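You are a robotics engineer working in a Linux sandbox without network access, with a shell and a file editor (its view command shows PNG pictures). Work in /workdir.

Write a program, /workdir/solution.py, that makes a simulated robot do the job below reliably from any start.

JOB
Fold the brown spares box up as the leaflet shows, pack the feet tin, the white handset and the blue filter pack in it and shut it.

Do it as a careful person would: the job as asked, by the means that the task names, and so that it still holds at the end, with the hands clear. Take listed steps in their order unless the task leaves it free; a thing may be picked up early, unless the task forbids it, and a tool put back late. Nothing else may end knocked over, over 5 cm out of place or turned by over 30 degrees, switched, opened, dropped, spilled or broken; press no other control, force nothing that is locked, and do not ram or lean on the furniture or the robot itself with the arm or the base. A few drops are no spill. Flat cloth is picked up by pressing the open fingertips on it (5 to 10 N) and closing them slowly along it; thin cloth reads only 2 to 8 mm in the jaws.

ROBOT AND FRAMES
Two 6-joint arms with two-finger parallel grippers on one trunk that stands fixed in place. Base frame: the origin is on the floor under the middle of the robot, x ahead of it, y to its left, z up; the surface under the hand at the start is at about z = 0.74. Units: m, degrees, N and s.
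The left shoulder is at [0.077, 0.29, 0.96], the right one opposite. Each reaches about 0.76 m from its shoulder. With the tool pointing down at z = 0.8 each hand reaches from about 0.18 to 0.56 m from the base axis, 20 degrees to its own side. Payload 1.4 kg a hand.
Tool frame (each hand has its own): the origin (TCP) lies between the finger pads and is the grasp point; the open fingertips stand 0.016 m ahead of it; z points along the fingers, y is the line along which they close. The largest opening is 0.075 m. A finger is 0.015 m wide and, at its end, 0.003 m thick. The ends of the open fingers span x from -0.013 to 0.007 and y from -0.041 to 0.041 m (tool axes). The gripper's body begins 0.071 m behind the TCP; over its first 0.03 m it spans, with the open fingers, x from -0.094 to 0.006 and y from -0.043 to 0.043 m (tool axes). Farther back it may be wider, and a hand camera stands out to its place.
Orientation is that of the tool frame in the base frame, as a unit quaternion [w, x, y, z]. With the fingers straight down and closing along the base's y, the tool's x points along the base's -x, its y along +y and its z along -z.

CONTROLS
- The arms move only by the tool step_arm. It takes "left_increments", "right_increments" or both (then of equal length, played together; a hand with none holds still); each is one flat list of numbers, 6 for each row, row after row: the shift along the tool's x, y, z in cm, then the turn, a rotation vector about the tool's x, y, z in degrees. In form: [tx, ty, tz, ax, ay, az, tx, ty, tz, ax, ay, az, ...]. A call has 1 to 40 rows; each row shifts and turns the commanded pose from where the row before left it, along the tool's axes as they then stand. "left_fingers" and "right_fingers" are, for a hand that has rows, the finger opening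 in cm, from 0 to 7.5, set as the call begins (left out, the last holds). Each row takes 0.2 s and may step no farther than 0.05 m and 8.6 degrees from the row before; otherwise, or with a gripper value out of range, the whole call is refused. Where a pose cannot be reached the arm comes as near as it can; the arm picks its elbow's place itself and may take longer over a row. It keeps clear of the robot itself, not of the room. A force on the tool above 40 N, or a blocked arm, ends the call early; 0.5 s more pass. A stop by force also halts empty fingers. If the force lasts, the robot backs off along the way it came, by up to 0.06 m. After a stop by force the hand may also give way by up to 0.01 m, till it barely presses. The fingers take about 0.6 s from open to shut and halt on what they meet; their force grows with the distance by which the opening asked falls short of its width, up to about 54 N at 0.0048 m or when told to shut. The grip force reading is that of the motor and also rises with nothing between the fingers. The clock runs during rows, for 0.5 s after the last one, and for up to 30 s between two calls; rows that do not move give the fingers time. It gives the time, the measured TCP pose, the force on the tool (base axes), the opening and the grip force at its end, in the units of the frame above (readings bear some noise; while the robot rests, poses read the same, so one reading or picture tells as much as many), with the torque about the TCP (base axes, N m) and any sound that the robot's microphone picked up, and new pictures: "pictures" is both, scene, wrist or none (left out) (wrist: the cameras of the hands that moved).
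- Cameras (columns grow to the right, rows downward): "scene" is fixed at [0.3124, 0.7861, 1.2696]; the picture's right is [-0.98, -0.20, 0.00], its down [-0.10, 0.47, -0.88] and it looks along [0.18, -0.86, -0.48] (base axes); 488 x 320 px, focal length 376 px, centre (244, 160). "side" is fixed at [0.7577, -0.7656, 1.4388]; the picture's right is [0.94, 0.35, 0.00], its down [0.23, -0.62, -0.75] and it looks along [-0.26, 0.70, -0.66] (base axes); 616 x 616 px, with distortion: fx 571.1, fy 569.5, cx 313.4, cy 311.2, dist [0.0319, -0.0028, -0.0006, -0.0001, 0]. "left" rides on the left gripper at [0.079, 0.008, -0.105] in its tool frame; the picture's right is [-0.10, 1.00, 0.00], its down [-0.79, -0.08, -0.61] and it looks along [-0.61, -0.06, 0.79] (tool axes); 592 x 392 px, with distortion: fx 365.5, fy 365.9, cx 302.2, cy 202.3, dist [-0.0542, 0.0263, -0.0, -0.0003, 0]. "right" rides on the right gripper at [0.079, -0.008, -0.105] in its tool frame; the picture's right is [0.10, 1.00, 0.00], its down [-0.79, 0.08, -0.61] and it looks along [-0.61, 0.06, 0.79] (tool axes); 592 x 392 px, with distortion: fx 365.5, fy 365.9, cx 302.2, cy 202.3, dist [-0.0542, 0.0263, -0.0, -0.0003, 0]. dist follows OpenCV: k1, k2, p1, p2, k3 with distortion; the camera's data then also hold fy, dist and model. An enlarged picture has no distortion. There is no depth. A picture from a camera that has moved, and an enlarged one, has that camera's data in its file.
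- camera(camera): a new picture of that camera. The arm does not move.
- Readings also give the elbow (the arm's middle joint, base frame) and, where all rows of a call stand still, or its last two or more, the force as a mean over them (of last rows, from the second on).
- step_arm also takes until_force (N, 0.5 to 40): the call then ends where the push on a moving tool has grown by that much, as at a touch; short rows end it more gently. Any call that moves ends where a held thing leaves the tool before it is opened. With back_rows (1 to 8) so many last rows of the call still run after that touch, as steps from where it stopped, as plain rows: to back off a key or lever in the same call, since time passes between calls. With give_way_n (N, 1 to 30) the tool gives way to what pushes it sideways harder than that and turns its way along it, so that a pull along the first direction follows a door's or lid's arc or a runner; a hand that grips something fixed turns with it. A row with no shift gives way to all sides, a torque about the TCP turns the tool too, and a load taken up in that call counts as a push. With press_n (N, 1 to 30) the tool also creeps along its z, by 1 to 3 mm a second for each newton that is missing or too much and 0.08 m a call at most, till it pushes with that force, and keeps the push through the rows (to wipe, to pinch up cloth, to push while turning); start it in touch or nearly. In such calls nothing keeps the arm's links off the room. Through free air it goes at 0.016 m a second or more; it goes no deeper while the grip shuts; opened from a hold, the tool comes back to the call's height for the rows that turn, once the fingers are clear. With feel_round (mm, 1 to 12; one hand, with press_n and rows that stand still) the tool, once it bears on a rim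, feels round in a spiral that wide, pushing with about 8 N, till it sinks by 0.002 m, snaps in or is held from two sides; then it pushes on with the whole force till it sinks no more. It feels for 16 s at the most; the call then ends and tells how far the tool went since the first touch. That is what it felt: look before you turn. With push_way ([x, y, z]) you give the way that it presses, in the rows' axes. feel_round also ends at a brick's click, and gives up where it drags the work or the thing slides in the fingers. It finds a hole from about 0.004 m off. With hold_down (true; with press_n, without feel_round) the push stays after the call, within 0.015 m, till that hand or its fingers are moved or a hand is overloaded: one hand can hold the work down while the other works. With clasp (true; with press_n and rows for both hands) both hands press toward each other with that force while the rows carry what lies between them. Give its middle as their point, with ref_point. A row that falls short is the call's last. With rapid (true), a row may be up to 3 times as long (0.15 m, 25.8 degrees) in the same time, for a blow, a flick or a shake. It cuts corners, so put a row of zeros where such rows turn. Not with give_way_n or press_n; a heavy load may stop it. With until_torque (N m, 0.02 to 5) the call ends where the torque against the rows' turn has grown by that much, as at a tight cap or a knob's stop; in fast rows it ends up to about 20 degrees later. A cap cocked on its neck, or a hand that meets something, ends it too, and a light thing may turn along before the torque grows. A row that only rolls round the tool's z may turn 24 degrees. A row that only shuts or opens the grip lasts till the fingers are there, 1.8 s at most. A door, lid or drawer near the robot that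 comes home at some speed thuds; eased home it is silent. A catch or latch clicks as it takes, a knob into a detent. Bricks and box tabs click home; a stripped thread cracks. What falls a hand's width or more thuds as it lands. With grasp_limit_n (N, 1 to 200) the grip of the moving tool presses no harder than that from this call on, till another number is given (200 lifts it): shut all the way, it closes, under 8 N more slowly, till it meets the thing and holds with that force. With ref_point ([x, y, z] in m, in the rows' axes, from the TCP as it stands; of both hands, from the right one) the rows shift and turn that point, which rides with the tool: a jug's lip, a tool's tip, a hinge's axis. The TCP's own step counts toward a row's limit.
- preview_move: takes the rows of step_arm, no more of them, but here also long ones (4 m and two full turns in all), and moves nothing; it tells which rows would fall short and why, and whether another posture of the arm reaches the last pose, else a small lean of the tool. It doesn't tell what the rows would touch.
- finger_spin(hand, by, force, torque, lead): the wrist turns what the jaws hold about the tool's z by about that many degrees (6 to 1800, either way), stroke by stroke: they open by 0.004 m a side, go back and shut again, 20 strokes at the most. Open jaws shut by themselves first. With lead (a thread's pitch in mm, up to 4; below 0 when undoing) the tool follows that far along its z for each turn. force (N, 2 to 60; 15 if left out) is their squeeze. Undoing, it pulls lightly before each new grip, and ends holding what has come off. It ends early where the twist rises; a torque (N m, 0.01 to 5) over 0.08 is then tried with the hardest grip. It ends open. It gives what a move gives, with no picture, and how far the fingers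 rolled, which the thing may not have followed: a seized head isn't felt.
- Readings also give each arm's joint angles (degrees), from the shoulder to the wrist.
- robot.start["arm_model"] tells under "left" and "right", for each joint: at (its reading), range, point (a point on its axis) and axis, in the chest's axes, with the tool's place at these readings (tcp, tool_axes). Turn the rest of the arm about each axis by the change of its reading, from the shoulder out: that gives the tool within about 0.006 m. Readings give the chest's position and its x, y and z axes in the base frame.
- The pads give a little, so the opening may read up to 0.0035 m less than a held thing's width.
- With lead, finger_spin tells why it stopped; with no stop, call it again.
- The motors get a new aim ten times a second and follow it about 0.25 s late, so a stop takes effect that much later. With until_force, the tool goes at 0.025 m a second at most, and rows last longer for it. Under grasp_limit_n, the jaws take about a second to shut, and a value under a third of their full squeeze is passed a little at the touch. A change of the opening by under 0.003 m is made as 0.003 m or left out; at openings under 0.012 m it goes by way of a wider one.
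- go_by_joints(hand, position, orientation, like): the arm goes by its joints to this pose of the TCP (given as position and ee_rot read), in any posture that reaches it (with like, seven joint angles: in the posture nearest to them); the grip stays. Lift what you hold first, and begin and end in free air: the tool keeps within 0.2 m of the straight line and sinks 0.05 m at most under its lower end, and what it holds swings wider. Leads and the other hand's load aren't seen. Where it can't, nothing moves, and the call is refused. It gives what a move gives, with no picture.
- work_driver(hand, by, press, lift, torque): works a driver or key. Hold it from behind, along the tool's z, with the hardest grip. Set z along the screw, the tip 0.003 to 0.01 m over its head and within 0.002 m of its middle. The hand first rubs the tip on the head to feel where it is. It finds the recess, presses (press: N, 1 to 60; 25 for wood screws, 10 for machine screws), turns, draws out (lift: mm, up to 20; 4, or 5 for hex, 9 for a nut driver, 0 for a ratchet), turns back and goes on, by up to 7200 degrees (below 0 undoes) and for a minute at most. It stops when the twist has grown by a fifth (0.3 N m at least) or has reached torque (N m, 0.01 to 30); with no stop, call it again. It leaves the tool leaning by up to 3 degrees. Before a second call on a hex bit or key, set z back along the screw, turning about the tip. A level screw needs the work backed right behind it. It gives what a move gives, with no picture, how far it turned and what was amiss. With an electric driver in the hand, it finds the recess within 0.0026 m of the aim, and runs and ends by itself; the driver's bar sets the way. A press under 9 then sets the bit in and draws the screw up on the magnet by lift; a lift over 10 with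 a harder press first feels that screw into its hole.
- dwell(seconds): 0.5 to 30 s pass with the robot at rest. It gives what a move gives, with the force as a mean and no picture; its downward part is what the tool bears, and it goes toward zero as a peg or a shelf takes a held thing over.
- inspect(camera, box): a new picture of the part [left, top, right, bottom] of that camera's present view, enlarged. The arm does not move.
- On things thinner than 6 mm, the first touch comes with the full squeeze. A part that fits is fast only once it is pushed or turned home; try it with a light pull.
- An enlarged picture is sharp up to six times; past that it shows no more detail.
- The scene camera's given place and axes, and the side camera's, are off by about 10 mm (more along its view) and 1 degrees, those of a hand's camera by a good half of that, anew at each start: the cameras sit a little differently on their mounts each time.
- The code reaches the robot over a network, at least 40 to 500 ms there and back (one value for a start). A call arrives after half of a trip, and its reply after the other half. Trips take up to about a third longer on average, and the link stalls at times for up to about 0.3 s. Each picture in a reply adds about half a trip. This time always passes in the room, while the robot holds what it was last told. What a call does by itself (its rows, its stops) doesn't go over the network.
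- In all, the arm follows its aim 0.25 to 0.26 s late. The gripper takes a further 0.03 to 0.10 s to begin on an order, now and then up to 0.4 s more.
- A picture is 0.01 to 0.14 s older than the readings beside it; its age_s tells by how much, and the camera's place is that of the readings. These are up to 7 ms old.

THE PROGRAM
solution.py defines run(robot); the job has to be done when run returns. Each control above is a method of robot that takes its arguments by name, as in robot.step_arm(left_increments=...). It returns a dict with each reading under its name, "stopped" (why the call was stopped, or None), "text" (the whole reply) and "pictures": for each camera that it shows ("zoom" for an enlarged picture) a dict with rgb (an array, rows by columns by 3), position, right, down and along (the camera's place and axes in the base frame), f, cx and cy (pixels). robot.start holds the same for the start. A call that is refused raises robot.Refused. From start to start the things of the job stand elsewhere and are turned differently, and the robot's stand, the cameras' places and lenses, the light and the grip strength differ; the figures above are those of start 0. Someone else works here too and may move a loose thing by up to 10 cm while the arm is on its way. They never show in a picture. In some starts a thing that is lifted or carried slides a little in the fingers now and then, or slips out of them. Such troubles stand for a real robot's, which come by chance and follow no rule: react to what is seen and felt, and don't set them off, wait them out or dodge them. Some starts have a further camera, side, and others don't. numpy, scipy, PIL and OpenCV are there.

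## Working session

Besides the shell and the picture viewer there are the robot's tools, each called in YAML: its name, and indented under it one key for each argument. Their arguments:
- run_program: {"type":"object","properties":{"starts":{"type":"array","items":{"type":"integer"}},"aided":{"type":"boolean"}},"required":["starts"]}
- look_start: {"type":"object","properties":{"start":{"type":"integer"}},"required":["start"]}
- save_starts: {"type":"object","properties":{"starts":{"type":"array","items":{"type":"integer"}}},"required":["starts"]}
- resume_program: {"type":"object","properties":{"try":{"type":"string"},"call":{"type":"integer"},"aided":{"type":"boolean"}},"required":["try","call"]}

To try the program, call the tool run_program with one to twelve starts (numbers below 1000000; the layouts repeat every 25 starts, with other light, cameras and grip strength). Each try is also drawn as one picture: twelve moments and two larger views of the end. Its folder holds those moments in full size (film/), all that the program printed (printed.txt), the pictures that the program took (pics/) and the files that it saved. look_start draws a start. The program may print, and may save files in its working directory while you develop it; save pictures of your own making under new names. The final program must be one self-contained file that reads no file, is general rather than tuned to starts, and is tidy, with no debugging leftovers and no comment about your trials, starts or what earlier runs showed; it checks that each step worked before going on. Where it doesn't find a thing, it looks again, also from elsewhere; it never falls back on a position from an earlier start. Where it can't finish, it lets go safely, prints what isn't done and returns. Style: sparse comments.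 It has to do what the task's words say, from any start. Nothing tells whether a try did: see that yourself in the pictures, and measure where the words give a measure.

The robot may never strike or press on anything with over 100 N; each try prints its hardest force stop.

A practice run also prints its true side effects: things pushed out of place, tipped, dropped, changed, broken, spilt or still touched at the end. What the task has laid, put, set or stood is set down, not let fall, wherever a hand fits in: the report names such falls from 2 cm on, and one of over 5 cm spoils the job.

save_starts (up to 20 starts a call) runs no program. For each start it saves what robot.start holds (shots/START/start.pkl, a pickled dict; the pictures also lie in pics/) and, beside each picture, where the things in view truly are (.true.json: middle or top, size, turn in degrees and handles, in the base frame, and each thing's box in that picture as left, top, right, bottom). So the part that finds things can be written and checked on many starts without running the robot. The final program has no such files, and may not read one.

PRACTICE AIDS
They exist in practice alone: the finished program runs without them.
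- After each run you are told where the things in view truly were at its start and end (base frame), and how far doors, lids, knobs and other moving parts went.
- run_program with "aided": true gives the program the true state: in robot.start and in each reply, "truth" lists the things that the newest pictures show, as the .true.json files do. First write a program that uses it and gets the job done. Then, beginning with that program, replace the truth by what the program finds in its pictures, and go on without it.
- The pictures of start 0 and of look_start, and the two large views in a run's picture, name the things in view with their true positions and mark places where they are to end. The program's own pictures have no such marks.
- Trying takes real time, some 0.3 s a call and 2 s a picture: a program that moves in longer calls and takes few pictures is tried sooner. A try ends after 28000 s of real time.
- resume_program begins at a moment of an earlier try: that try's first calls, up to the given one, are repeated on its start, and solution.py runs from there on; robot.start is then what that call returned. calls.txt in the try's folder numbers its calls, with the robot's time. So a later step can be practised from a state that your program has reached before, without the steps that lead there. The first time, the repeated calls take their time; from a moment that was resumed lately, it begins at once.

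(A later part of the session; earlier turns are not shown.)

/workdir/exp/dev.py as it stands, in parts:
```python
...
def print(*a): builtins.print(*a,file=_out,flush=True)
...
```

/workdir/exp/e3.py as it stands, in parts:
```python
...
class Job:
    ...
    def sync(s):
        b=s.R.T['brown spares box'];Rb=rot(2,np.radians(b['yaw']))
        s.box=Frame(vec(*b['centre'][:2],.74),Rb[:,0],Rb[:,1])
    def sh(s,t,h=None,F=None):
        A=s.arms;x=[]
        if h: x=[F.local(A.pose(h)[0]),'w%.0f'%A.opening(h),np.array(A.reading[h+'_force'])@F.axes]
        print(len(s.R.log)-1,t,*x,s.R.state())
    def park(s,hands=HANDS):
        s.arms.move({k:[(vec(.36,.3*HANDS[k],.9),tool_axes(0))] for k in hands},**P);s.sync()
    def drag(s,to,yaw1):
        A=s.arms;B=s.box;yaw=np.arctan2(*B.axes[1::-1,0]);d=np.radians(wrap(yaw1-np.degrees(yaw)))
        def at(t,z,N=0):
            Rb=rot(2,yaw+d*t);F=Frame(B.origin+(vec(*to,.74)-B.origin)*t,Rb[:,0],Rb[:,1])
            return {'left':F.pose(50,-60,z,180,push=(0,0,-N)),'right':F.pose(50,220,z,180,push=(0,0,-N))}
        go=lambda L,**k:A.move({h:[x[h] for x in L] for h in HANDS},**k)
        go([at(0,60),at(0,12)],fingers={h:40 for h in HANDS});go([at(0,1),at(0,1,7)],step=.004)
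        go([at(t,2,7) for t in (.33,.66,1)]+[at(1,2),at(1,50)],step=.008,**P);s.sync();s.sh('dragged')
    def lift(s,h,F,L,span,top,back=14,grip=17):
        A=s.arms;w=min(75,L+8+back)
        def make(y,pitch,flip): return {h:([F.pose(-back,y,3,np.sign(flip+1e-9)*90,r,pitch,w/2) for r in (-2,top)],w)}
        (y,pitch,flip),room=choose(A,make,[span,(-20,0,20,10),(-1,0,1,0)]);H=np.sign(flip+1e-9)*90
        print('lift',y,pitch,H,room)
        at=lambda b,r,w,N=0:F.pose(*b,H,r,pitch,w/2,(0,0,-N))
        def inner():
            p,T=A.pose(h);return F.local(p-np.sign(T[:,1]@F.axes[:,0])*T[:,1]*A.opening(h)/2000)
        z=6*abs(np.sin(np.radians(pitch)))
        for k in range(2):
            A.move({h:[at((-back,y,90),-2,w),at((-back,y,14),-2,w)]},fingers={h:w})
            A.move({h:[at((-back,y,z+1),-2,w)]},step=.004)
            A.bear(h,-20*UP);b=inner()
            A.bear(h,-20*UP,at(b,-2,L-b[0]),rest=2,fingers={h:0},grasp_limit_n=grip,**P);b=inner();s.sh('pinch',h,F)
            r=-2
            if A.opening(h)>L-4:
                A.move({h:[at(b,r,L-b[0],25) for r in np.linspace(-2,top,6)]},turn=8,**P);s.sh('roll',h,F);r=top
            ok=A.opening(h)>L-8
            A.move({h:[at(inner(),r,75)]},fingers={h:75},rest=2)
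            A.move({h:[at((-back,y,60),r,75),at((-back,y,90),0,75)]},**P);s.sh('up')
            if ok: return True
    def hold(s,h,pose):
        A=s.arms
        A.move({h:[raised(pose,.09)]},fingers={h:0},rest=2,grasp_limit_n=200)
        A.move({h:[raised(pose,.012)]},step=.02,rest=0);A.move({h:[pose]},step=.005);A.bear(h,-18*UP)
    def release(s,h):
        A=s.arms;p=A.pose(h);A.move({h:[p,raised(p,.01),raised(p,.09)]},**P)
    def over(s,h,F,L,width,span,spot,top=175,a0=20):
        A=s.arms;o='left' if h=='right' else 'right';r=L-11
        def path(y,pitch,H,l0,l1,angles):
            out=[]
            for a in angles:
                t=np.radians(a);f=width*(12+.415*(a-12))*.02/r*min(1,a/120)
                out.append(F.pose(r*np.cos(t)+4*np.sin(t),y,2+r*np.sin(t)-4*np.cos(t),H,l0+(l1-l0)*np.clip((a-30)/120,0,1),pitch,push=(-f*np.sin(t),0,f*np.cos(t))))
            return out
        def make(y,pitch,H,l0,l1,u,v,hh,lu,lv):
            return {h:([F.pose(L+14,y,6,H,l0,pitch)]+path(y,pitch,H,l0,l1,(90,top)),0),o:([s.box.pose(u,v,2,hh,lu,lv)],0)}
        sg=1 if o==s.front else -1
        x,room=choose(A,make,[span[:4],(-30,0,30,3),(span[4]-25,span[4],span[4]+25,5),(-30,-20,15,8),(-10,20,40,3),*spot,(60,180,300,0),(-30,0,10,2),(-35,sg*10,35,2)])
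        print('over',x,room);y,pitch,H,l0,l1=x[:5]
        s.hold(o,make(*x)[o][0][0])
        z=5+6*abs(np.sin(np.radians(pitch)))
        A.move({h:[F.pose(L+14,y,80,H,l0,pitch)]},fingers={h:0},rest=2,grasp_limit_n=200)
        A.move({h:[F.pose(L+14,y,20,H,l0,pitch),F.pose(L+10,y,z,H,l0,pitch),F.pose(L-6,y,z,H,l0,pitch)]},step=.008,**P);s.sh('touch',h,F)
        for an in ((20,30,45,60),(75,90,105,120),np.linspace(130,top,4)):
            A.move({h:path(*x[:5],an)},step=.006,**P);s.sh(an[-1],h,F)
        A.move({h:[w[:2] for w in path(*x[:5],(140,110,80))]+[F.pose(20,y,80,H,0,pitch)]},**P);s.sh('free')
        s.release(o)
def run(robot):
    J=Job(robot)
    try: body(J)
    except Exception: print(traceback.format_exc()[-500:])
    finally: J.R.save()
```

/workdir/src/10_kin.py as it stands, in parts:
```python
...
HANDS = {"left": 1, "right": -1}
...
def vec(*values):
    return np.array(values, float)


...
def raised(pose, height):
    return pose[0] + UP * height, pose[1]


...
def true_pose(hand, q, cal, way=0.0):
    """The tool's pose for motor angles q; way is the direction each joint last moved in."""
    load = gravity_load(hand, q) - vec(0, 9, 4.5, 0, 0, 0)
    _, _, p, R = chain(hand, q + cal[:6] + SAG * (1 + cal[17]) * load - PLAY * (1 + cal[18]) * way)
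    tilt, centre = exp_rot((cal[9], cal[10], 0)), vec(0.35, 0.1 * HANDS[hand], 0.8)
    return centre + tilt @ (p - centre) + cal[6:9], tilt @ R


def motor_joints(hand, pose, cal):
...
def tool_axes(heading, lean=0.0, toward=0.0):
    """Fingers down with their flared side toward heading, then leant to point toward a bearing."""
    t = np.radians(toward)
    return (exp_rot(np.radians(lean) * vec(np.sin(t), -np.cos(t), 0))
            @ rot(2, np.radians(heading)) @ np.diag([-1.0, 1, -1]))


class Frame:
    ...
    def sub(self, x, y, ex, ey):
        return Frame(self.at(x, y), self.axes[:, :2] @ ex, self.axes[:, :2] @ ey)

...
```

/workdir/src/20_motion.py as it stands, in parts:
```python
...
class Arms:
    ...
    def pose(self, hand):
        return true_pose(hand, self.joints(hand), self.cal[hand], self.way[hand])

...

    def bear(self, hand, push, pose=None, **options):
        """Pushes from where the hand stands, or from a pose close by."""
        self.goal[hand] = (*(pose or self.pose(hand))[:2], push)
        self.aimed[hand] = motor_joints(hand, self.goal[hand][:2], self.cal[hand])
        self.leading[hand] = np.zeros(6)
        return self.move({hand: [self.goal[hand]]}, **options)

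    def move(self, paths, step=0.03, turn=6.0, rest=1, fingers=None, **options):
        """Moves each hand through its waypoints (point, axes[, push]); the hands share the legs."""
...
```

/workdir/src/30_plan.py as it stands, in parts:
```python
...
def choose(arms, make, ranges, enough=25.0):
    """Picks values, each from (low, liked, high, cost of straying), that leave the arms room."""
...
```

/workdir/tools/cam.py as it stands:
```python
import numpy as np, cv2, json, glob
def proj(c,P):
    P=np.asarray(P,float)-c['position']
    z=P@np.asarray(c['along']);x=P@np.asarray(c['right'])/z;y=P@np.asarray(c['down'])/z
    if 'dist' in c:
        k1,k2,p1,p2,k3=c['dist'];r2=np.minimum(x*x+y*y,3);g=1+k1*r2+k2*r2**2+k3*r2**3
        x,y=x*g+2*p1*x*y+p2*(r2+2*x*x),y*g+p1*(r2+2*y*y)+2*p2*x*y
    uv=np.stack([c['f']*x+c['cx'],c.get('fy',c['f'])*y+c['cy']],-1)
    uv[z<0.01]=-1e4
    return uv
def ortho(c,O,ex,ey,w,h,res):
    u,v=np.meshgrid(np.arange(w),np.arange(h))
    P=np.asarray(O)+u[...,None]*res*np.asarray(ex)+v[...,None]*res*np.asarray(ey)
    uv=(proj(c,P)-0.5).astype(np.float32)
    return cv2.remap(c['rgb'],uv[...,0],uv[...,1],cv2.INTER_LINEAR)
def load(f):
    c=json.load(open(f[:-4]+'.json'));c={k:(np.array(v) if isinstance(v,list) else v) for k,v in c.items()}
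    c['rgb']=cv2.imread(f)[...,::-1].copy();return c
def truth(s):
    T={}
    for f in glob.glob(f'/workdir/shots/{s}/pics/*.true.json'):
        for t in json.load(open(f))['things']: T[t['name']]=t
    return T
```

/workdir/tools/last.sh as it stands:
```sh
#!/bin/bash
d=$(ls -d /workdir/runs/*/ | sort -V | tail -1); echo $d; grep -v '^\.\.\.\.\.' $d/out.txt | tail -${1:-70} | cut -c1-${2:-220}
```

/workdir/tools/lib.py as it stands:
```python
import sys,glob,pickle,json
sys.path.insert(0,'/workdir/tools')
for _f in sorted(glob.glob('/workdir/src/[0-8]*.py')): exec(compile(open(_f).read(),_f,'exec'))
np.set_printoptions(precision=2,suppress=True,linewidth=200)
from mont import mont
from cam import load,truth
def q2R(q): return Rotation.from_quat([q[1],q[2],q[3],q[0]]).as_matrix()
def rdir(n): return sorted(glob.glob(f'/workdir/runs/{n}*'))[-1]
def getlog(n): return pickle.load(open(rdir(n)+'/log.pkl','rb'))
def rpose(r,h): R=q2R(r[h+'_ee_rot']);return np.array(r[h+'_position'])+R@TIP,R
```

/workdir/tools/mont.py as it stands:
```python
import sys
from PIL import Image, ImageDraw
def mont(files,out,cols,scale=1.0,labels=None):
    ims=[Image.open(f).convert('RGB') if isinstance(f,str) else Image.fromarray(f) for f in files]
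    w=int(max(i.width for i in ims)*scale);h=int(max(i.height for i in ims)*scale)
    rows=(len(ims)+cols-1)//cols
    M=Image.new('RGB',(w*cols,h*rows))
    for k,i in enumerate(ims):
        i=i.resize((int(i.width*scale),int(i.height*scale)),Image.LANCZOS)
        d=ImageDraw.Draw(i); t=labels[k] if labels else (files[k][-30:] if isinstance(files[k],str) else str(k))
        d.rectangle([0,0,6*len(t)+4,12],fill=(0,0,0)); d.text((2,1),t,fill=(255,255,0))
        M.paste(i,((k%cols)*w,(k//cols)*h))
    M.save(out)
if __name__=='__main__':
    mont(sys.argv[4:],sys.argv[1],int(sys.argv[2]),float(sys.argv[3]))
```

```bash
cd /workdir && tools/last.sh 50 250
```

```text
/workdir/runs/020_start0/
6 dragged box [0.392, 0.051, 0.777] -177.0 t7 wL?=3
lift 0.0 0.0 90.0 25.211921876238645
16 pinch [18.2 -0.7  1.3] w59 [ 4.   0.5 17.4] box [0.407, 0.087, 0.741] -178.0 t0 feR=1 beR=1 wL?=3
18 roll [ 9.1 -0.8 15.4] w44 [-2.1  2.9 21.7] box [0.408, 0.087, 0.741] -178.0 t0 sR=19 feR=1 beR=1 wL?=3
22 up box [0.408, 0.087, 0.742] -178.0 t0 sR=19 feR=1 beR=1 wL?=3
lift -8.743005101870581 -0.055131074957083914 -90.0 25.045951323566186
30 pinch [ 12.  -10.4  -2.5] w60 [ 1.6  0.3 20.5] box [0.408, 0.087, 0.741] -178.0 t0 sR=19 feR=1 beR?=1 wL=1
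32 roll [-10.4 -11.1   3.3] w16 [ 0.   2.  17.1] box [0.408, 0.087, 0.741] -178.0 t0 sR=19 sL=26 feR=1 beR=1 wL?=1
36 up box [0.402, 0.087, 0.742] -177.0 t0 sR=19 sL=26 feR?=1 beR?=1 wL=1
44 pinch [ 7.5 -9.9 -2.7] w50 [ 3.8  0.4 20.7] box [0.402, 0.088, 0.741] -177.0 t0 sR=19 sL=26 feR=1 beR?=1 wL=1
46 roll [ -3.4 -10.4  12.2] w33 [-0.1  0.2 19.1] box [0.401, 0.088, 0.741] -177.0 t0 sR=19 sL=87 feR=1 wL?=1
50 up box [0.393, 0.088, 0.742] -176.0 t0 sR?=19 sL=42 feR?=1 wL=1
over [-42.5  16.   86.   -4.   17.5  16.7  42.  173.6 -20.6 -33.5] 23.506226836211162
^^^^^^^^^^^^^^^^^^^^^^^^^^^^^^^^^^^^^^^^^^^^^^^^^^^^^^^^^^^^^^^^^^^^^^^^
  File "solution.py", line 293, in move
    commands[h].append(self.lead(h, between(last[h], to[h], t), push))
                       ~~~~~~~~~^^^^^^^^^^^^^^^^^^^^^^^^^^^^^^^^^^^^^
  File "solution.py", line 264, in lead
    raise Failed(f"a pose of the {hand} hand is out of reach {pose[0]} {np.degrees(q)}")
<run_path>.Failed: a pose of the left hand is out of reach [0.5 0.1 0.8] [ -19.6   47.1   69.    64.6   -2.4 -120.4]
```

View /workdir/runs/020_start0/film.png

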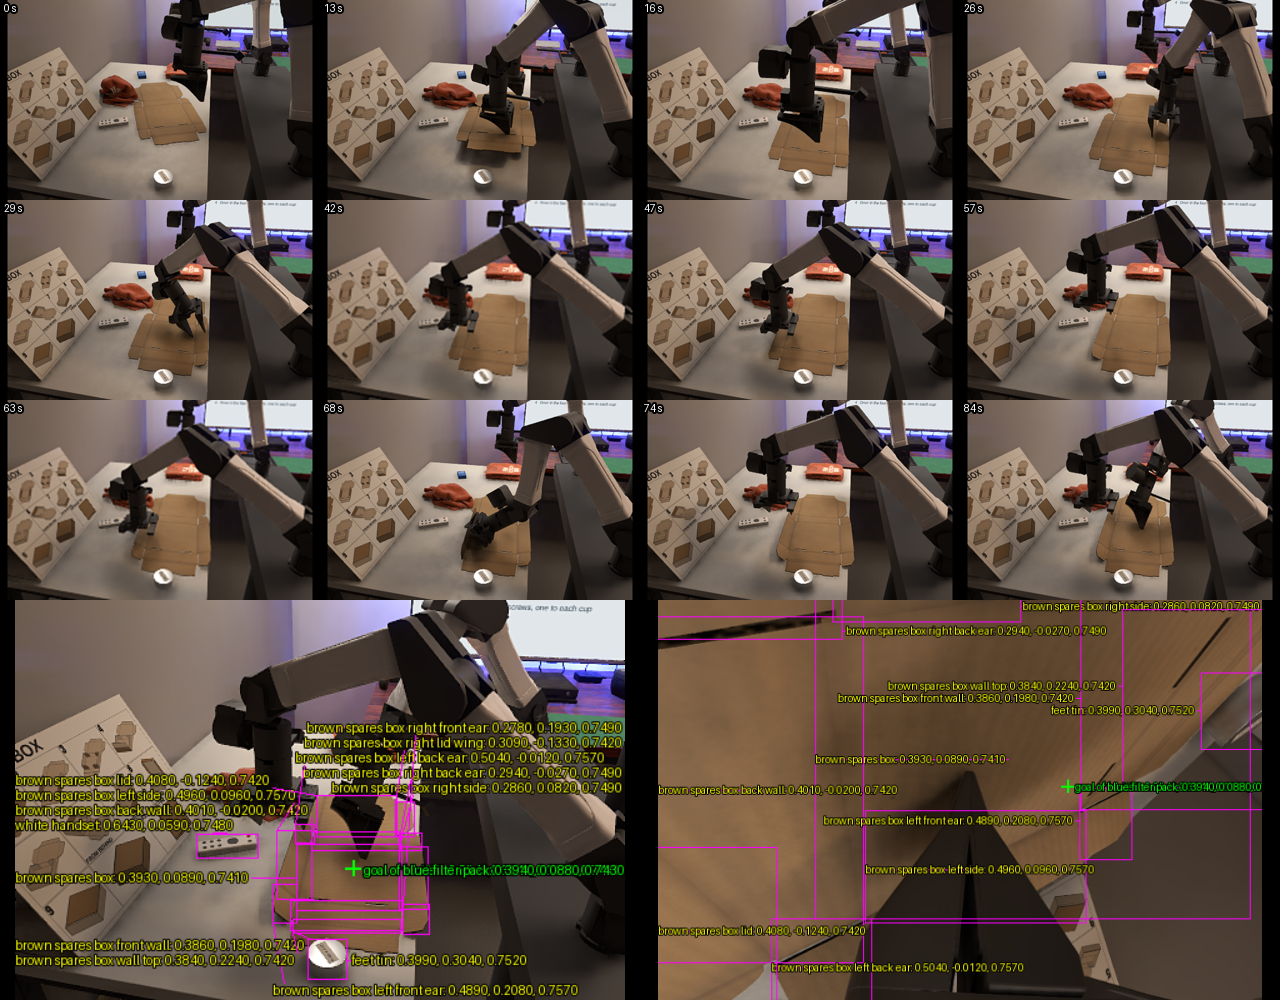

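```bash
cd /workdir && cat > /tmp/a.py <<'E'
exec(open('/workdir/tools/lib.py').read())
L=getlog('020')
for i,(n,k,r) in enumerate(L[:11]):
    if n=='step_arm': print(i,r['t'],r['left_position'],r['right_position'],r['left_force'],r['right_force'],r['stopped'],len(k['left_increments'])//6)
E
python3 /tmp/a.py; ls runs/020_start0/pics | head -5
```

```text
2 3.1 [0.3801, -0.0123, 0.769] [0.4868, -0.2733, 0.7698] [-0.5, -0.7, 0.1] [-0.8, 0.1, 0.9] None 11
4 5.1 [0.3811, -0.0126, 0.7596] [0.4889, -0.2731, 0.7604] [0.9, 2.3, 11.5] [1.3, 0.0, 10.2] None 5
6 13.3 [0.3459, 0.1086, 0.8039] [0.3169, -0.1713, 0.8058] [0.3, -0.3, -2.3] [0.5, 0.0, -1.4] None 35
8 16.2 [0.3624, 0.2962, 0.9153] [0.3598, -0.3013, 0.9133] [0.9, 0.6, -0.4] [-2.9, 0.0, -0.8] None 9
10 21.1 [0.2993, 0.0791, 0.7684] [0.3591, -0.3014, 0.9141] [0.6, -0.1, 1.4] [-1.8, 0.5, -1.1] None 19
000_left.json
000_left.png
000_right.json
000_right.png
000_scene.json
```

```bash
cd /workdir && cat > /tmp/a.py <<'E'
exec(open('/workdir/tools/lib.py').read())
ims=[];lab=[]
for n,idx in (('018',(0,1,2,3,4,5)),('020',(0,1,2)),('013',(1,5,12))):
    fs=sorted(glob.glob(rdir(n)+'/pics/*scene.png'))
    for i in idx: ims.append(load(fs[i])['rgb'][90:220,90:330]);lab.append(n+fs[i][-14:])
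mont(ims,'view/m.png',4,1.5,lab)
L=getlog('020')
for i,(n,k,r) in enumerate(L):
    for t in r.get('truth',[]):
        if 'shirt' in t['name']: print(i,t)
E
python3 /tmp/a.py | head -5; cat runs/020_start0/printed.txt | head
```

```text
8 {'name': 'folded orange t-shirt', 'centre': [0.433, -0.508, 0.771], 'size': [0.189, 0.229, 0.021], 'yaw': -89.0, 'tilt': 0, 'foot_top_z': [0.761, 0.782]}
8 {'name': 'folded orange t-shirt', 'centre': [0.431, -0.505, 0.75], 'size': [0.189, 0.229, 0.021], 'yaw': -91.0, 'tilt': 0, 'foot_top_z': [0.738, 0.762]}
9 {'name': 'folded orange t-shirt', 'centre': [0.433, -0.508, 0.771], 'size': [0.189, 0.229, 0.021], 'yaw': -89.0, 'tilt': 0, 'foot_top_z': [0.761, 0.782]}
9 {'name': 'folded orange t-shirt', 'centre': [0.431, -0.505, 0.75], 'size': [0.189, 0.229, 0.021], 'yaw': -91.0, 'tilt': 0, 'foot_top_z': [0.738, 0.762]}
```

View /workdir/view/m.png

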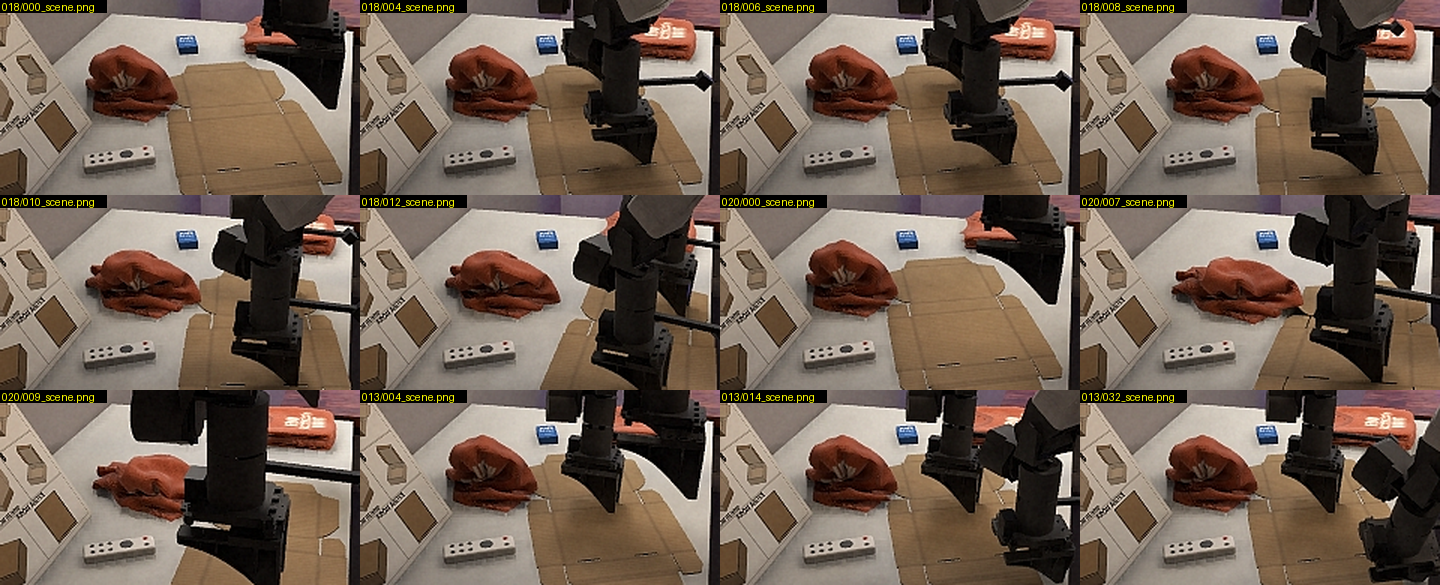

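```bash
cd /workdir
python3 - <<'E'
s=open('src/20_motion.py').read()
s=s.replace('''    def bear(''','''    def travel(self, goals, **options):
        """Goes through free air by the joints, so that no wrist turns past its limit."""
        paths = {}
        for h, goal in goals.items():
            start = (self.goal[h] or self.pose(h))[:2]
            q0, q1 = (motor_joints(h, pose[:2], self.cal[h]) for pose in (start, goal))
            paths[h] = []
            for t in (0.2, 0.4, 0.6, 0.8):
                paths[h].append(true_pose(h, q0 + t * (q1 - q0), self.cal[h]))
            paths[h].append(goal)
        return self.move(paths, step=0.04, turn=8, **options)

    def bear(''')
open('src/20_motion.py','w').write(s)
s=open('exp/e3.py').read()
s=s.replace("F.pose(50,-60,z","F.pose(50,-30,z")
s=s.replace("s.arms.move({k:[(vec(.36,.3*HANDS[k],.9),tool_axes(0))] for k in hands},**P)","s.arms.travel({k:(vec(.36,.3*HANDS[k],.9),tool_axes(0)) for k in hands},**P)")
s=s.replace("A.move({h:[at((-back,y,90),-2,w),at((-back,y,14),-2,w)]},fingers={h:w})","A.travel({h:at((-back,y,90),-2,w)},fingers={h:w});A.move({h:[at((-back,y,14),-2,w)]})")
s=s.replace("A.move({h:[raised(pose,.09)]},fingers={h:0},rest=2,grasp_limit_n=200)\n        ","")
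s=s.replace("        s.hold(o,make(*x)[o][0][0])\n","        A.travel({o:raised(make(*x)[o][0][0],.09),h:F.pose(L+14,y,80,H,l0,pitch)},fingers={h:0,o:0},grasp_limit_n=200)\n        s.hold(o,make(*x)[o][0][0])\n")
s=s.replace("        A.move({h:[F.pose(L+14,y,80,H,l0,pitch)]},fingers={h:0},rest=2,grasp_limit_n=200)\n","")
s=s.replace("def run(robot)",'''    def ear(s,k,e,top):
        A=s.arms;h,o=(s.front,s.back)[::-e];F=s.box.sub(k*86.5,e*83.2,(-k,0),(0,e));r=34 if e>0 else 38
        def path(H,lx,ly,angles):
            out=[]
            for a in angles:
                t=np.radians(a);f=40*(12+.415*(a-12))*.02/r*(a>0)
                out.append(F.pose(r*np.sin(t)-7*np.cos(t),r*np.cos(t)+7*np.sin(t),22,H,lx,ly,push=(f*np.cos(t),-f*np.sin(t),0)))
            return out
        def make(H,lx,ly,u,v,hh,lu,lv):
            return {h:(path(H,lx,ly,(-25,60,top)),0),o:([s.box.pose(u,-e*v,2,hh,lu,lv)],0)}
        x,room=choose(A,make,[(-270,-90,90,2),(-25,0,25,5),(-30,-15,15,5),(-40,0,40,1),(20,45,50,3),(60,180,300,0),(-30,0,10,2),(-35,e*10,35,2)])
        print('ear',x,room)
        first=path(*x[:3],(-25,))[0];H=make(*x)[o][0][0]
        A.travel({o:raised(H,.09),h:raised(first,.06)},fingers={h:0,o:0});s.hold(o,H)
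        A.move({h:[first]},step=.015,**P);s.sh('down',h,F)
        for an in ((0,20,40,60),(80,100,120),(135,top)):
            A.move({h:path(*x[:3],an)},step=.008,**P);s.sh(an[-1],h,F)
        b=[w[:2] for w in path(*x[:3],(120,90,60))]
        A.move({h:b+[raised(b[-1],.06)]},**P);s.sh('free');s.release(o);s.sync()
def run(robot)''')
open('exp/e3.py','w').write(s)
E
cat exp/e3.py - <<'E' | tools/build.sh
def body(J):
    J.drag((.39,.04),-184);J.park()
    side=lambda k:J.box.sub(k*86.5,0,(k,0),(0,1))
    J.lift('left',side(1),45,(-50,0,70,3),35);J.sync()
    J.lift('left',side(-1),45,(-50,0,70,3),45);J.sync()
    for k in (1,-1):
        J.over('left',side(k),45,170,(-70,-30,0,3,90),[(-20,0,20,1),(30,45,65,3)]);J.sync()
    for e in (-1,1):
        for k in (1,-1): J.ear(k,e,155)
    J.park();J.R.inspect(camera='side',box=[130,170,400,440])
E
```

```text
(no output)
```

run_program:
  starts: [0]
  aided: true

```text
start 0: the program ran to its end; ended at 247 s after 195 calls; force stops 0; side effects: none; picture: runs/021_start0/film.png
truly, at the start (base frame, m): brown spares box middle [0.451, -0.047, 0.742], turned -158.0 degrees; feet tin middle [0.399, 0.304, 0.752], turned -49.0 degrees; brown spares box inside top [0.451, -0.048, 0.744], turned -158.0 degrees; white handset middle [0.643, 0.059, 0.748], turned 117.0 degrees; blue filter pack middle [0.663, -0.431, 0.75], turned -158.0 degrees; brown spares box right back ear middle [0.39, -0.188, 0.742], turned to -0.0 degrees (shut 90.0, open 0.0); brown spares box inner wall middle [0.391, 0.102, 0.742], turned to -0.0 degrees (shut 90.0, open 0.0); brown spares box right side middle [0.349, -0.088, 0.742], turned to 0.1 degrees (shut 90.0, open 0.0); brown spares box wall top middle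 [0.4, 0.079, 0.742], turned to -0.0 degrees (shut 90.0, open 0.0); brown spares box right front ear middle [0.308, 0.016, 0.742], turned to 0.0 degrees (shut 90.0, open 0.0); brown spares box front wall middle [0.41, 0.055, 0.742], turned to -0.0 degrees (shut 90.0, open 0.0); brown spares box right lid wing middle [0.44, -0.285, 0.742], turned to 0.0 degrees (shut 90.0, open 0.0); brown spares box back wall middle [0.492, -0.148, 0.742], turned to 0.0 degrees (shut 90.0, open 0.0); brown spares box left front ear middle [0.51, 0.098, 0.743], turned to -0.0 degrees (shut 90.0, open 0.0); brown spares box lid middle [0.531, -0.245, 0.742], turned to -0.0 degrees (shut 90.0, open 0.0); brown spares box left back ear middle [0.592, -0.107, 0.743], turned to -0.0 degrees (shut 90.0, open 0.0)
truly, at the end (base frame, m): brown spares box middle [0.433, 0.032, 0.742], turned -179.0 degrees; feet tin middle [0.399, 0.304, 0.752], turned -49.0 degrees; brown spares box inside top [0.433, 0.03, 0.743], turned -179.0 degrees; white handset middle [0.643, 0.059, 0.748], turned 117.0 degrees; blue filter pack middle [0.663, -0.431, 0.75], turned -158.0 degrees; brown spares box lid flap middle [0.436, -0.281, 0.742], turned to 0.0 degrees (shut 90.0, open 0.0); brown spares box right lid wing middle [0.336, -0.185, 0.742], turned to 0.1 degrees (shut 90.0, open 0.0); brown spares box inner wall middle [0.431, 0.193, 0.742], turned to 0.9 degrees (shut 90.0, open 0.0); brown spares box right front ear middle [0.339, 0.143, 0.763], turned to 1.6 degrees (shut 90.0, open 0.0); brown spares box lid middle [0.435, -0.181, 0.742], turned to 0.0 degrees (shut 90.0, open 0.0); brown spares box wall top middle [0.431, 0.167, 0.742], turned to 0.4 degrees (shut 90.0, open 0.0); brown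 spares box front wall middle [0.431, 0.141, 0.742], turned to 0.1 degrees (shut 90.0, open 0.0); folded orange t-shirt middle [0.433, -0.508, 0.771], turned -89.0 degrees; brown spares box left front ear middle [0.497, 0.12, 0.771], turned to 82.3 degrees (shut 90.0, open 0.0); brown spares box left lid wing middle [0.535, -0.183, 0.743], turned to 1.6 degrees (shut 90.0, open 0.0); folded orange t-shirt middle [0.431, -0.505, 0.75], turned -91.0 degrees
truly, parts that move: brown spares box right back ear turns from 90 (shut) to 0 (open) degrees: -0 at the start, -22.4 to 119.7 on the way, 60.7 at the end; brown spares box inner wall turns from 90 (shut) to 0 (open) degrees: -0 at the start, -0 to 1.5 on the way, 0.9 at the end; brown spares box right side turns from 90 (shut) to 0 (open) degrees: 0.1 at the start, 0.1 to 144.9 on the way, 72.8 at the end; brown spares box wall top turns from 90 (shut) to 0 (open) degrees: -0 at the start, -0 to 0.8 on the way, 0.4 at the end; brown spares box right front ear turns from 90 (shut) to 0 (open) degrees: 0 at the start, -22.4 to 12.5 on the way, 1.6 at the end; brown spares box front wall turns from 90 (shut) to 0 (open) degrees: -0 at the start, -3 to 0.2 on the way, 0.1 at the end; brown spares box right lid wing turns from 90 (shut) to 0 (open) degrees: 0 at the start, 0 to 0.1 on the way, 0.1 at the end; brown spares box back wall turns from 90 (shut) to 0 (open) degrees: 0 at the start, 0 to 0.7 on the way, 0 at the end
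```

```bash
cd /workdir && tools/last.sh 70 250
```

```text
/workdir/runs/021_start0/
6 dragged box [0.403, 0.022, 0.742] -172.0 t0 wL?=3
lift -14.555769540439229 1.8248922558977299 90.0 25.076182143703768
18 pinch [ 18.3 -14.8   0.8] w57 [ 1.3  1.  17.7] box [0.402, 0.022, 0.741] -172.0 t0 wL?=2
20 roll [  2.3 -16.1   6.8] w14 [-4.1  4.  19.5] box [0.403, 0.023, 0.741] -173.0 t0 sR=18 wL?=2
24 up box [0.402, 0.023, 0.742] -172.0 t0 sR=18 wL?=2
34 pinch [ 16.  -15.9   1.2] w56 [ 0.7  1.6 20.2] box [0.402, 0.023, 0.741] -172.0 t0 sR=19 wL?=2
36 roll [  8.6 -15.9  15.1] w44 [ 0.1  2.8 23.2] box [0.404, 0.023, 0.741] -172.0 t0 sR=65 wL?=2
40 up box [0.408, 0.023, 0.742] -173.0 t0 sR=31 wL?=2
lift -45.7520006089231 4.846376427041105 90.0 25.196829285681225
50 pinch [ 14.1 -49.2  -1.4] w57 [ 4.3  3.4 20.5] box [0.408, 0.023, 0.741] -173.0 t0 sR=31 wL?=2
52 roll [ -9.7 -50.8   0.3] w20 [-7.  -0.3 27.4] box [0.409, 0.023, 0.741] -173.0 t0 sR=31 sL=12 wL?=2
56 up box [0.412, 0.024, 0.742] -173.0 t0 sR=31 sL=12 wL?=2
66 pinch [ 14.4 -46.4  -1.7] w62 [ 4.8  3.5 20.7] box [0.412, 0.024, 0.741] -173.0 t0 sR=31 sL=13 wL?=2
68 roll [  8.6 -46.   12.3] w40 [ 2.3 -0.5 23.6] box [0.408, 0.022, 0.742] -173.0 t0 sR=31 sL=65 wL?=2
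72 up box [0.408, 0.023, 0.742] -173.0 t0 sR=31 sL=35 wL?=2
over [-23.9  14.4  84.   -7.8  -0.3 -10.1  53.9 174.    2.8 -31.6] 26.872752168966635
82 touch [ 42.5 -27.3   6.9] w0 [ 2.3 -2.5  0.8] box [0.408, 0.023, 0.741] -173.0 t0 sR=31 sL=35 wL=2
84 60 [ 29.3 -26.4  23.2] w0 [ 2.3  0.2 -2.6] box [0.408, 0.023, 0.741] -173.0 t0 sR=55 sL=35 wL=2
86 120 [ -8.  -28.2  33.5] w0 [ 6.9 -2.   2.9] box [0.409, 0.023, 0.741] -173.0 t0 sR=106 sL=35 wL=2
88 175.0 [-24.5 -27.9  21.2] w0 [ 5.2 -3.4 19.3] box [0.409, 0.023, 0.741] -173.0 t0 sR=144 sL=35 feR=-19 beR=-19 wL=2
90 free box [0.409, 0.023, 0.741] -173.0 t0 sR=76 sL=35 feR=-8 beR=-8 wL=2
over [-48.5  16.  108.6  -1.9  16.   -8.   51.  173.2 -14.1 -35. ] 27.068239804564314
102 touch [ 47.8 -51.5   6.2] w0 [ 4.9  1.5 -0.5] box [0.41, 0.024, 0.741] -173.0 t0 sR=76 sL=39 feR?=-8 beR=-8 wL=2
104 60 [ 31.2 -51.1  29.1] w0 [ 5.7  1.7 -1.8] box [0.41, 0.024, 0.741] -173.0 t0 sR=76 sL=63 feR?=-8 beR=-8 wL=2
106 120 [-14.7 -51.   27.9] w0 [6.5 0.3 3. ] box [0.41, 0.024, 0.741] -173.0 t0 sR=76 sL=126 feR=-8 beR=-8 wL?=2
108 175.0 [-11.4 -48.   15.5] w0 [ 2.5 -1.3  8.1] box [0.41, 0.024, 0.741] -173.0 t0 sR=76 sL=136 feR=-8 feL=-3 beR=-8 beL=-3 wL?=2
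110 free box [0.41, 0.024, 0.741] -173.0 t0 sR=76 sL=75 feR?=-8 feL=-1 beR=-8 beL=-1 wL=2
ear [-91.4   1.9 -15.  -20.5  46.8 200.6  -0.6 -18.8] 42.81751066246916
122 down [-22.4  32.1  23.5] w0 [-0.1 -0.2  1.7] box [0.41, 0.024, 0.741] -173.0 t0 sR=76 sL=75 feR=-8 feL=-1 beR=-8 beL=-1 wL?=2
124 60 [ 9.7 34.3 23.8] w0 [-4.6  2.8  4.5] box [0.41, 0.024, 0.742] -173.0 t0 sR=105 sL=75 feR=12 feL=-1 beR=-8 beL=-1 fw=-2 iw=1 wL?=2
126 120 [ 6.1 20.7 18.5] w0 [-4.8  6.   3.3] box [0.41, 0.024, 0.743] -173.0 t1 sR=109 sL=75 feR=12 feL=-1 beR=-8 beL=-1 fw=-3 iw=2 wL?=2
128 155 [  1.  -10.8  17.6] w0 [-4.6  4.8  1.3] box [0.41, 0.024, 0.742] -173.0 t0 sR=104 sL=75 feR=12 feL=-1 beR=-8 beL=-1 fw=-2 wL?=2
130 free box [0.415, 0.027, 0.741] -176.0 t0 sR=76 sL=75 feR=2 feL=-1 beR=-8 beL=-1 wL?=2
ear [-167.6    1.   -20.8    9.4   50.   130.3  -11.5    5.7] 35.69099300940299
142 down [-23.   32.4  23.8] w0 [-0.9 -0.4  0.7] box [0.416, 0.027, 0.741] -175.0 t0 sR=76 sL=75 feR=2 beR=-8 beL=-1 wL?=2
144 60 [26.6 25.7 20.6] w0 [-3.6  0.1 -0.5] box [0.416, 0.027, 0.741] -175.0 t0 sR=76 sL=86 feR=2 feL=58 beR=-8 beL=-1 wL?=2
146 120 [31.1 -6.5 23.1] w0 [3.2 3.4 0.1] box [0.416, 0.027, 0.741] -175.0 t0 sR=76 sL=77 feR=2 feL=124 beR=-8 beL=-1 wL?=2
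148 155 [ 14.1 -26.9  25.1] w0 [3.7 1.7 1. ] box [0.416, 0.027, 0.741] -175.0 t0 sR=76 sL=64 feR=2 feL=158 beR=-8 beL=-1 wL?=2
150 free box [0.416, 0.027, 0.741] -175.0 t0 sR=76 sL=64 feR=2 feL=83 beR=-8 beL=-1 wL?=2
ear [-26.8   1.4 -20.4  -2.7  44.7 223.4   2.4  20.9] 27.65335928802476
162 down [-26.7  29.7  25.4] w0 [-0.8  0.3  3.9] box [0.43, 0.03, 0.741] -179.0 t0 sR=73 sL=84 feR=2 feL=83 beR=-8 beL?=-1 wL?=2
164 60 [ 8.7 29.7 27.8] w0 [-5.1  3.2  3.7] box [0.43, 0.03, 0.741] -179.0 t0 sR=96 sL=84 feR=2 feL=83 beR=22 beL?=-1 wL?=2
166 120 [ 7.5 28.9 28.8] w0 [-4.8 12.1 12.3] box [0.43, 0.03, 0.741] -179.0 t0 sR=96 sL=84 feR=2 feL=83 beR=23 beL?=-1 wL?=2
168 155 [12.8  4.3 27.8] w0 [2.4 3.  0.9] box [0.429, 0.032, 0.741] -179.0 t0 sR=92 sL=83 feR=2 feL=83 beR=75 beL?=-1 wL?=2
170 free box [0.429, 0.032, 0.741] -179.0 t0 sR=73 sL=83 feR=2 feL=83 beR=61 beL?=-1 wL?=2
ear [-53.2  -6.  -15.2  31.3  46.3 192.8   7.5  19.8] 31.037680794462887
182 down [-25.4  26.5  29.9] w0 [0.7 0.2 2.8] box [0.432, 0.032, 0.741] -179.0 t0 sR=73 sL=80 feR=2 feL=82 beR=61 beL=-2 wL=2
184 60 [ 7.8 20.7 32.3] w0 [-5.2 -0.8  1.2] box [0.432, 0.032, 0.741] -179.0 t0 sR=73 sL=92 feR=2 feL=82 beR?=61 beL=61 wL=2
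186 120 [ 26.7 -12.4  27. ] w0 [3.9 2.4 0.5] box [0.432, 0.032, 0.741] -179.0 t0 sR=73 sL=80 feR=2 feL=82 beR=61 beL=119 wL=2
188 155 [ 15.8 -26.5  26.7] w0 [3.6 2.6 0.5] box [0.432, 0.032, 0.741] -179.0 t0 sR=73 sL=80 feR=2 feL=82 beR=61 beL=145 wL=2
190 free box [0.433, 0.032, 0.741] -179.0 t0 sR=73 sL=80 feR=2 feL=82 beR=61 beL=76 wL=2
```

```bash
cd /workdir
python3 - <<'E'
s=open('exp/e3.py').read()
s=s.replace("r=34 if e>0 else 38","r=36 if e>0 else 42")
s=s.replace("7*np.sin(t),22,H,lx,ly","7*np.sin(t),22,H-turn*a,lx,ly")
s=s.replace("def path(H,lx,ly,angles):","turn=.75 if k>0 else 0\n        def path(H,lx,ly,angles):")
s=s.replace("[(-270,-90,90,2),","[(25,60,75,2) if k>0 else (-210,-180,-160,2),")
s=s.replace("def run(robot)",'''    def wall(s):
        A=s.arms;h,o=s.front,s.back;F=s.box.sub(0,-86.5,(0,-1),(-1,0))
        D=lambda a:vec(np.cos(np.radians(a)),np.sin(np.radians(a)))
        def at(a,f,lean,w,push=0,r=31):
            b=45.1*D(a)+6.7*D(a+f/2)+r*D(a+f)+1.5*D(a+f-90)+(0,1.5);n=push*D(a+f+90)
            return F.pose(b[0],0,max(b[1],6),90,lean,0,w/2,(n[0],0,n[1]))
        def make(u,v,hh,lu,lv):
            return {h:([at(60,80,-50,42),at(90,180,0,11)],42),o:([s.box.pose(u,v,2,hh,lu,lv)],0)}
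        x,room=choose(A,make,[(-20,0,20,1),(20,35,45,3),(150,200,260,0),(-30,0,10,2),(-35,-20,0,2)]);print('wall',x,room)
        H=make(*x)[o][0][0];first=F.pose(108,0,8,90,0,0,21)
        A.travel({o:raised(H,.09),h:raised(first,.08)},fingers={h:42,o:0},grasp_limit_n=200);s.hold(o,H)
        A.move({h:[first]},step=.015,**P);s.sh('down',h,F)
        for W,w in (([F.pose(86,0,8,90,0,0,21),at(12,30,-20,42,1),at(30,38,-40,42,2)],42),([at(48,55,-50,42,2),at(65,85,-50,42,3)],42),([at(80,92,-38,42,3),at(92,100,-22,42,3)],42),([at(92,120,-10,34,3),at(92,140,0,30,3)],30),([at(90,180,0,11)],0)):
            A.move({h:W},step=.008,fingers={h:w},rest=2,**P);s.sh('w',h,F)
            s.R.inspect(camera='side',box=[170,170,370,370])
        print(A.reading['text'][-600:])
        A.move({h:[at(90,180,0,11)]},fingers={h:35},rest=2);s.release(h);s.release(o);s.sh('done');s.sync()
def run(robot)''')
open('exp/e3.py','w').write(s)
E
cat exp/e3.py - <<'E' | tools/build.sh
def body(J):
    J.drag((.39,.04),-184);J.park()
    side=lambda k:J.box.sub(k*86.5,0,(k,0),(0,1))
    J.lift('left',side(1),45,(-50,0,70,3),30);J.sync()
    J.lift('left',side(-1),45,(-50,0,70,3),30);J.sync()
    for k in (1,-1):
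        J.over('left',side(k),45,170,(-70,-30,0,3,90),[(-20,0,20,1),(30,45,65,3)],top=140);J.sync()
    for e in (-1,1):
        for k in (1,-1): J.ear(k,e,155)
    J.park()
    J.lift('left',J.box.sub(0,-131.6,(0,-1),(-1,0)),51.6,(-15,0,15,3),45,back=13);J.sync()
    J.wall()
    J.park();J.R.inspect(camera='side',box=[130,170,400,440])
E
```

```text
(no output)
```

run_program:
  starts: [0]
  aided: true

```text
start 0: the program ran to its end; ended at 267 s after 212 calls; force stops 0; side effects: none; picture: runs/022_start0/film.png
truly, at the start (base frame, m): brown spares box middle [0.451, -0.047, 0.742], turned -158.0 degrees; feet tin middle [0.399, 0.304, 0.752], turned -49.0 degrees; brown spares box inside top [0.451, -0.048, 0.744], turned -158.0 degrees; white handset middle [0.643, 0.059, 0.748], turned 117.0 degrees; blue filter pack middle [0.663, -0.431, 0.75], turned -158.0 degrees; brown spares box right back ear middle [0.39, -0.188, 0.742], turned to -0.0 degrees (shut 90.0, open 0.0); brown spares box inner wall middle [0.391, 0.102, 0.742], turned to -0.0 degrees (shut 90.0, open 0.0); brown spares box right side middle [0.349, -0.088, 0.742], turned to 0.1 degrees (shut 90.0, open 0.0); brown spares box wall top middle [0.4, 0.079, 0.742], turned to -0.0 degrees (shut 90.0, open 0.0); brown spares box right front ear middle [0.308, 0.016, 0.742], turned to 0.0 degrees (shut 90.0, open 0.0); brown spares box front wall middle [0.41, 0.055, 0.742], turned to -0.0 degrees (shut 90.0, open 0.0); brown spares box right lid wing middle [0.44, -0.285, 0.742], turned to 0.0 degrees (shut 90.0, open 0.0); brown spares box back wall middle [0.492, -0.148, 0.742], turned to 0.0 degrees (shut 90.0, open 0.0); brown spares box left front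 ear middle [0.51, 0.098, 0.743], turned to -0.0 degrees (shut 90.0, open 0.0); brown spares box lid middle [0.531, -0.245, 0.742], turned to -0.0 degrees (shut 90.0, open 0.0); brown spares box left back ear middle [0.592, -0.107, 0.743], turned to -0.0 degrees (shut 90.0, open 0.0)
truly, at the end (base frame, m): brown spares box middle [0.411, 0.021, 0.742], turned -174.0 degrees; feet tin middle [0.399, 0.304, 0.752], turned -49.0 degrees; brown spares box inside top [0.411, 0.019, 0.743], turned -174.0 degrees; white handset middle [0.621, -0.004, 0.748], turned 117.0 degrees; blue filter pack middle [0.663, -0.431, 0.75], turned -158.0 degrees; brown spares box lid flap middle [0.442, -0.29, 0.742], turned to 0.1 degrees (shut 90.0, open 0.0); brown spares box right lid wing middle [0.334, -0.204, 0.742], turned to 0.0 degrees (shut 90.0, open 0.0); brown spares box inner wall middle [0.401, 0.116, 0.814], turned to 23.2 degrees (shut 90.0, open 0.0); brown spares box lid middle [0.432, -0.191, 0.742], turned to -0.1 degrees (shut 90.0, open 0.0); brown spares box wall top middle [0.401, 0.119, 0.789], turned to 2.4 degrees (shut 90.0, open 0.0); brown spares box front wall middle [0.401, 0.113, 0.763], turned to 74.9 degrees (shut 90.0, open 0.0); brown spares box right front ear middle [0.292, 0.121, 0.747], turned to 0.0 degrees (shut 90.0, open 0.0); folded orange t-shirt middle [0.433, -0.508, 0.771], turned -89.0 degrees; brown spares box right back ear middle [0.314, -0.098, 0.747], turned to -0.0 degrees (shut 90.0, open 0.0); brown spares box left lid wing middle [0.531, -0.184, 0.742], turned to 1.5 degrees (shut 90.0, open 0.0); folded orange t-shirt middle [0.431, -0.505, 0.75], turned -91.0 degrees
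truly, parts that move: brown spares box right back ear turns from 90 (shut) to 0 (open) degrees: -0 at the start, -0 to -0 on the way, -0 at the end; brown spares box inner wall turns from 90 (shut) to 0 (open) degrees: -0 at the start, -0 to 50.5 on the way, 23.2 at the end; brown spares box right side turns from 90 (shut) to 0 (open) degrees: 0.1 at the start, 0.1 to 39.5 on the way, 14.2 at the end; brown spares box wall top turns from 90 (shut) to 0 (open) degrees: -0 at the start, -0 to 10.3 on the way, 2.4 at the end; brown spares box right front ear turns from 90 (shut) to 0 (open) degrees: 0 at the start, 0 to 0 on the way, 0 at the end; brown spares box front wall turns from 90 (shut) to 0 (open) degrees: -0 at the start, -0.3 to 136 on the way, 74.9 at the end; brown spares box right lid wing turns from 90 (shut) to 0 (open) degrees: 0 at the start, 0 to 0 on the way, 0 at the end; brown spares box back wall turns from 90 (shut) to 0 (open) degrees: 0 at the start, 0 to 0.2 on the way, 0.1 at the end
```

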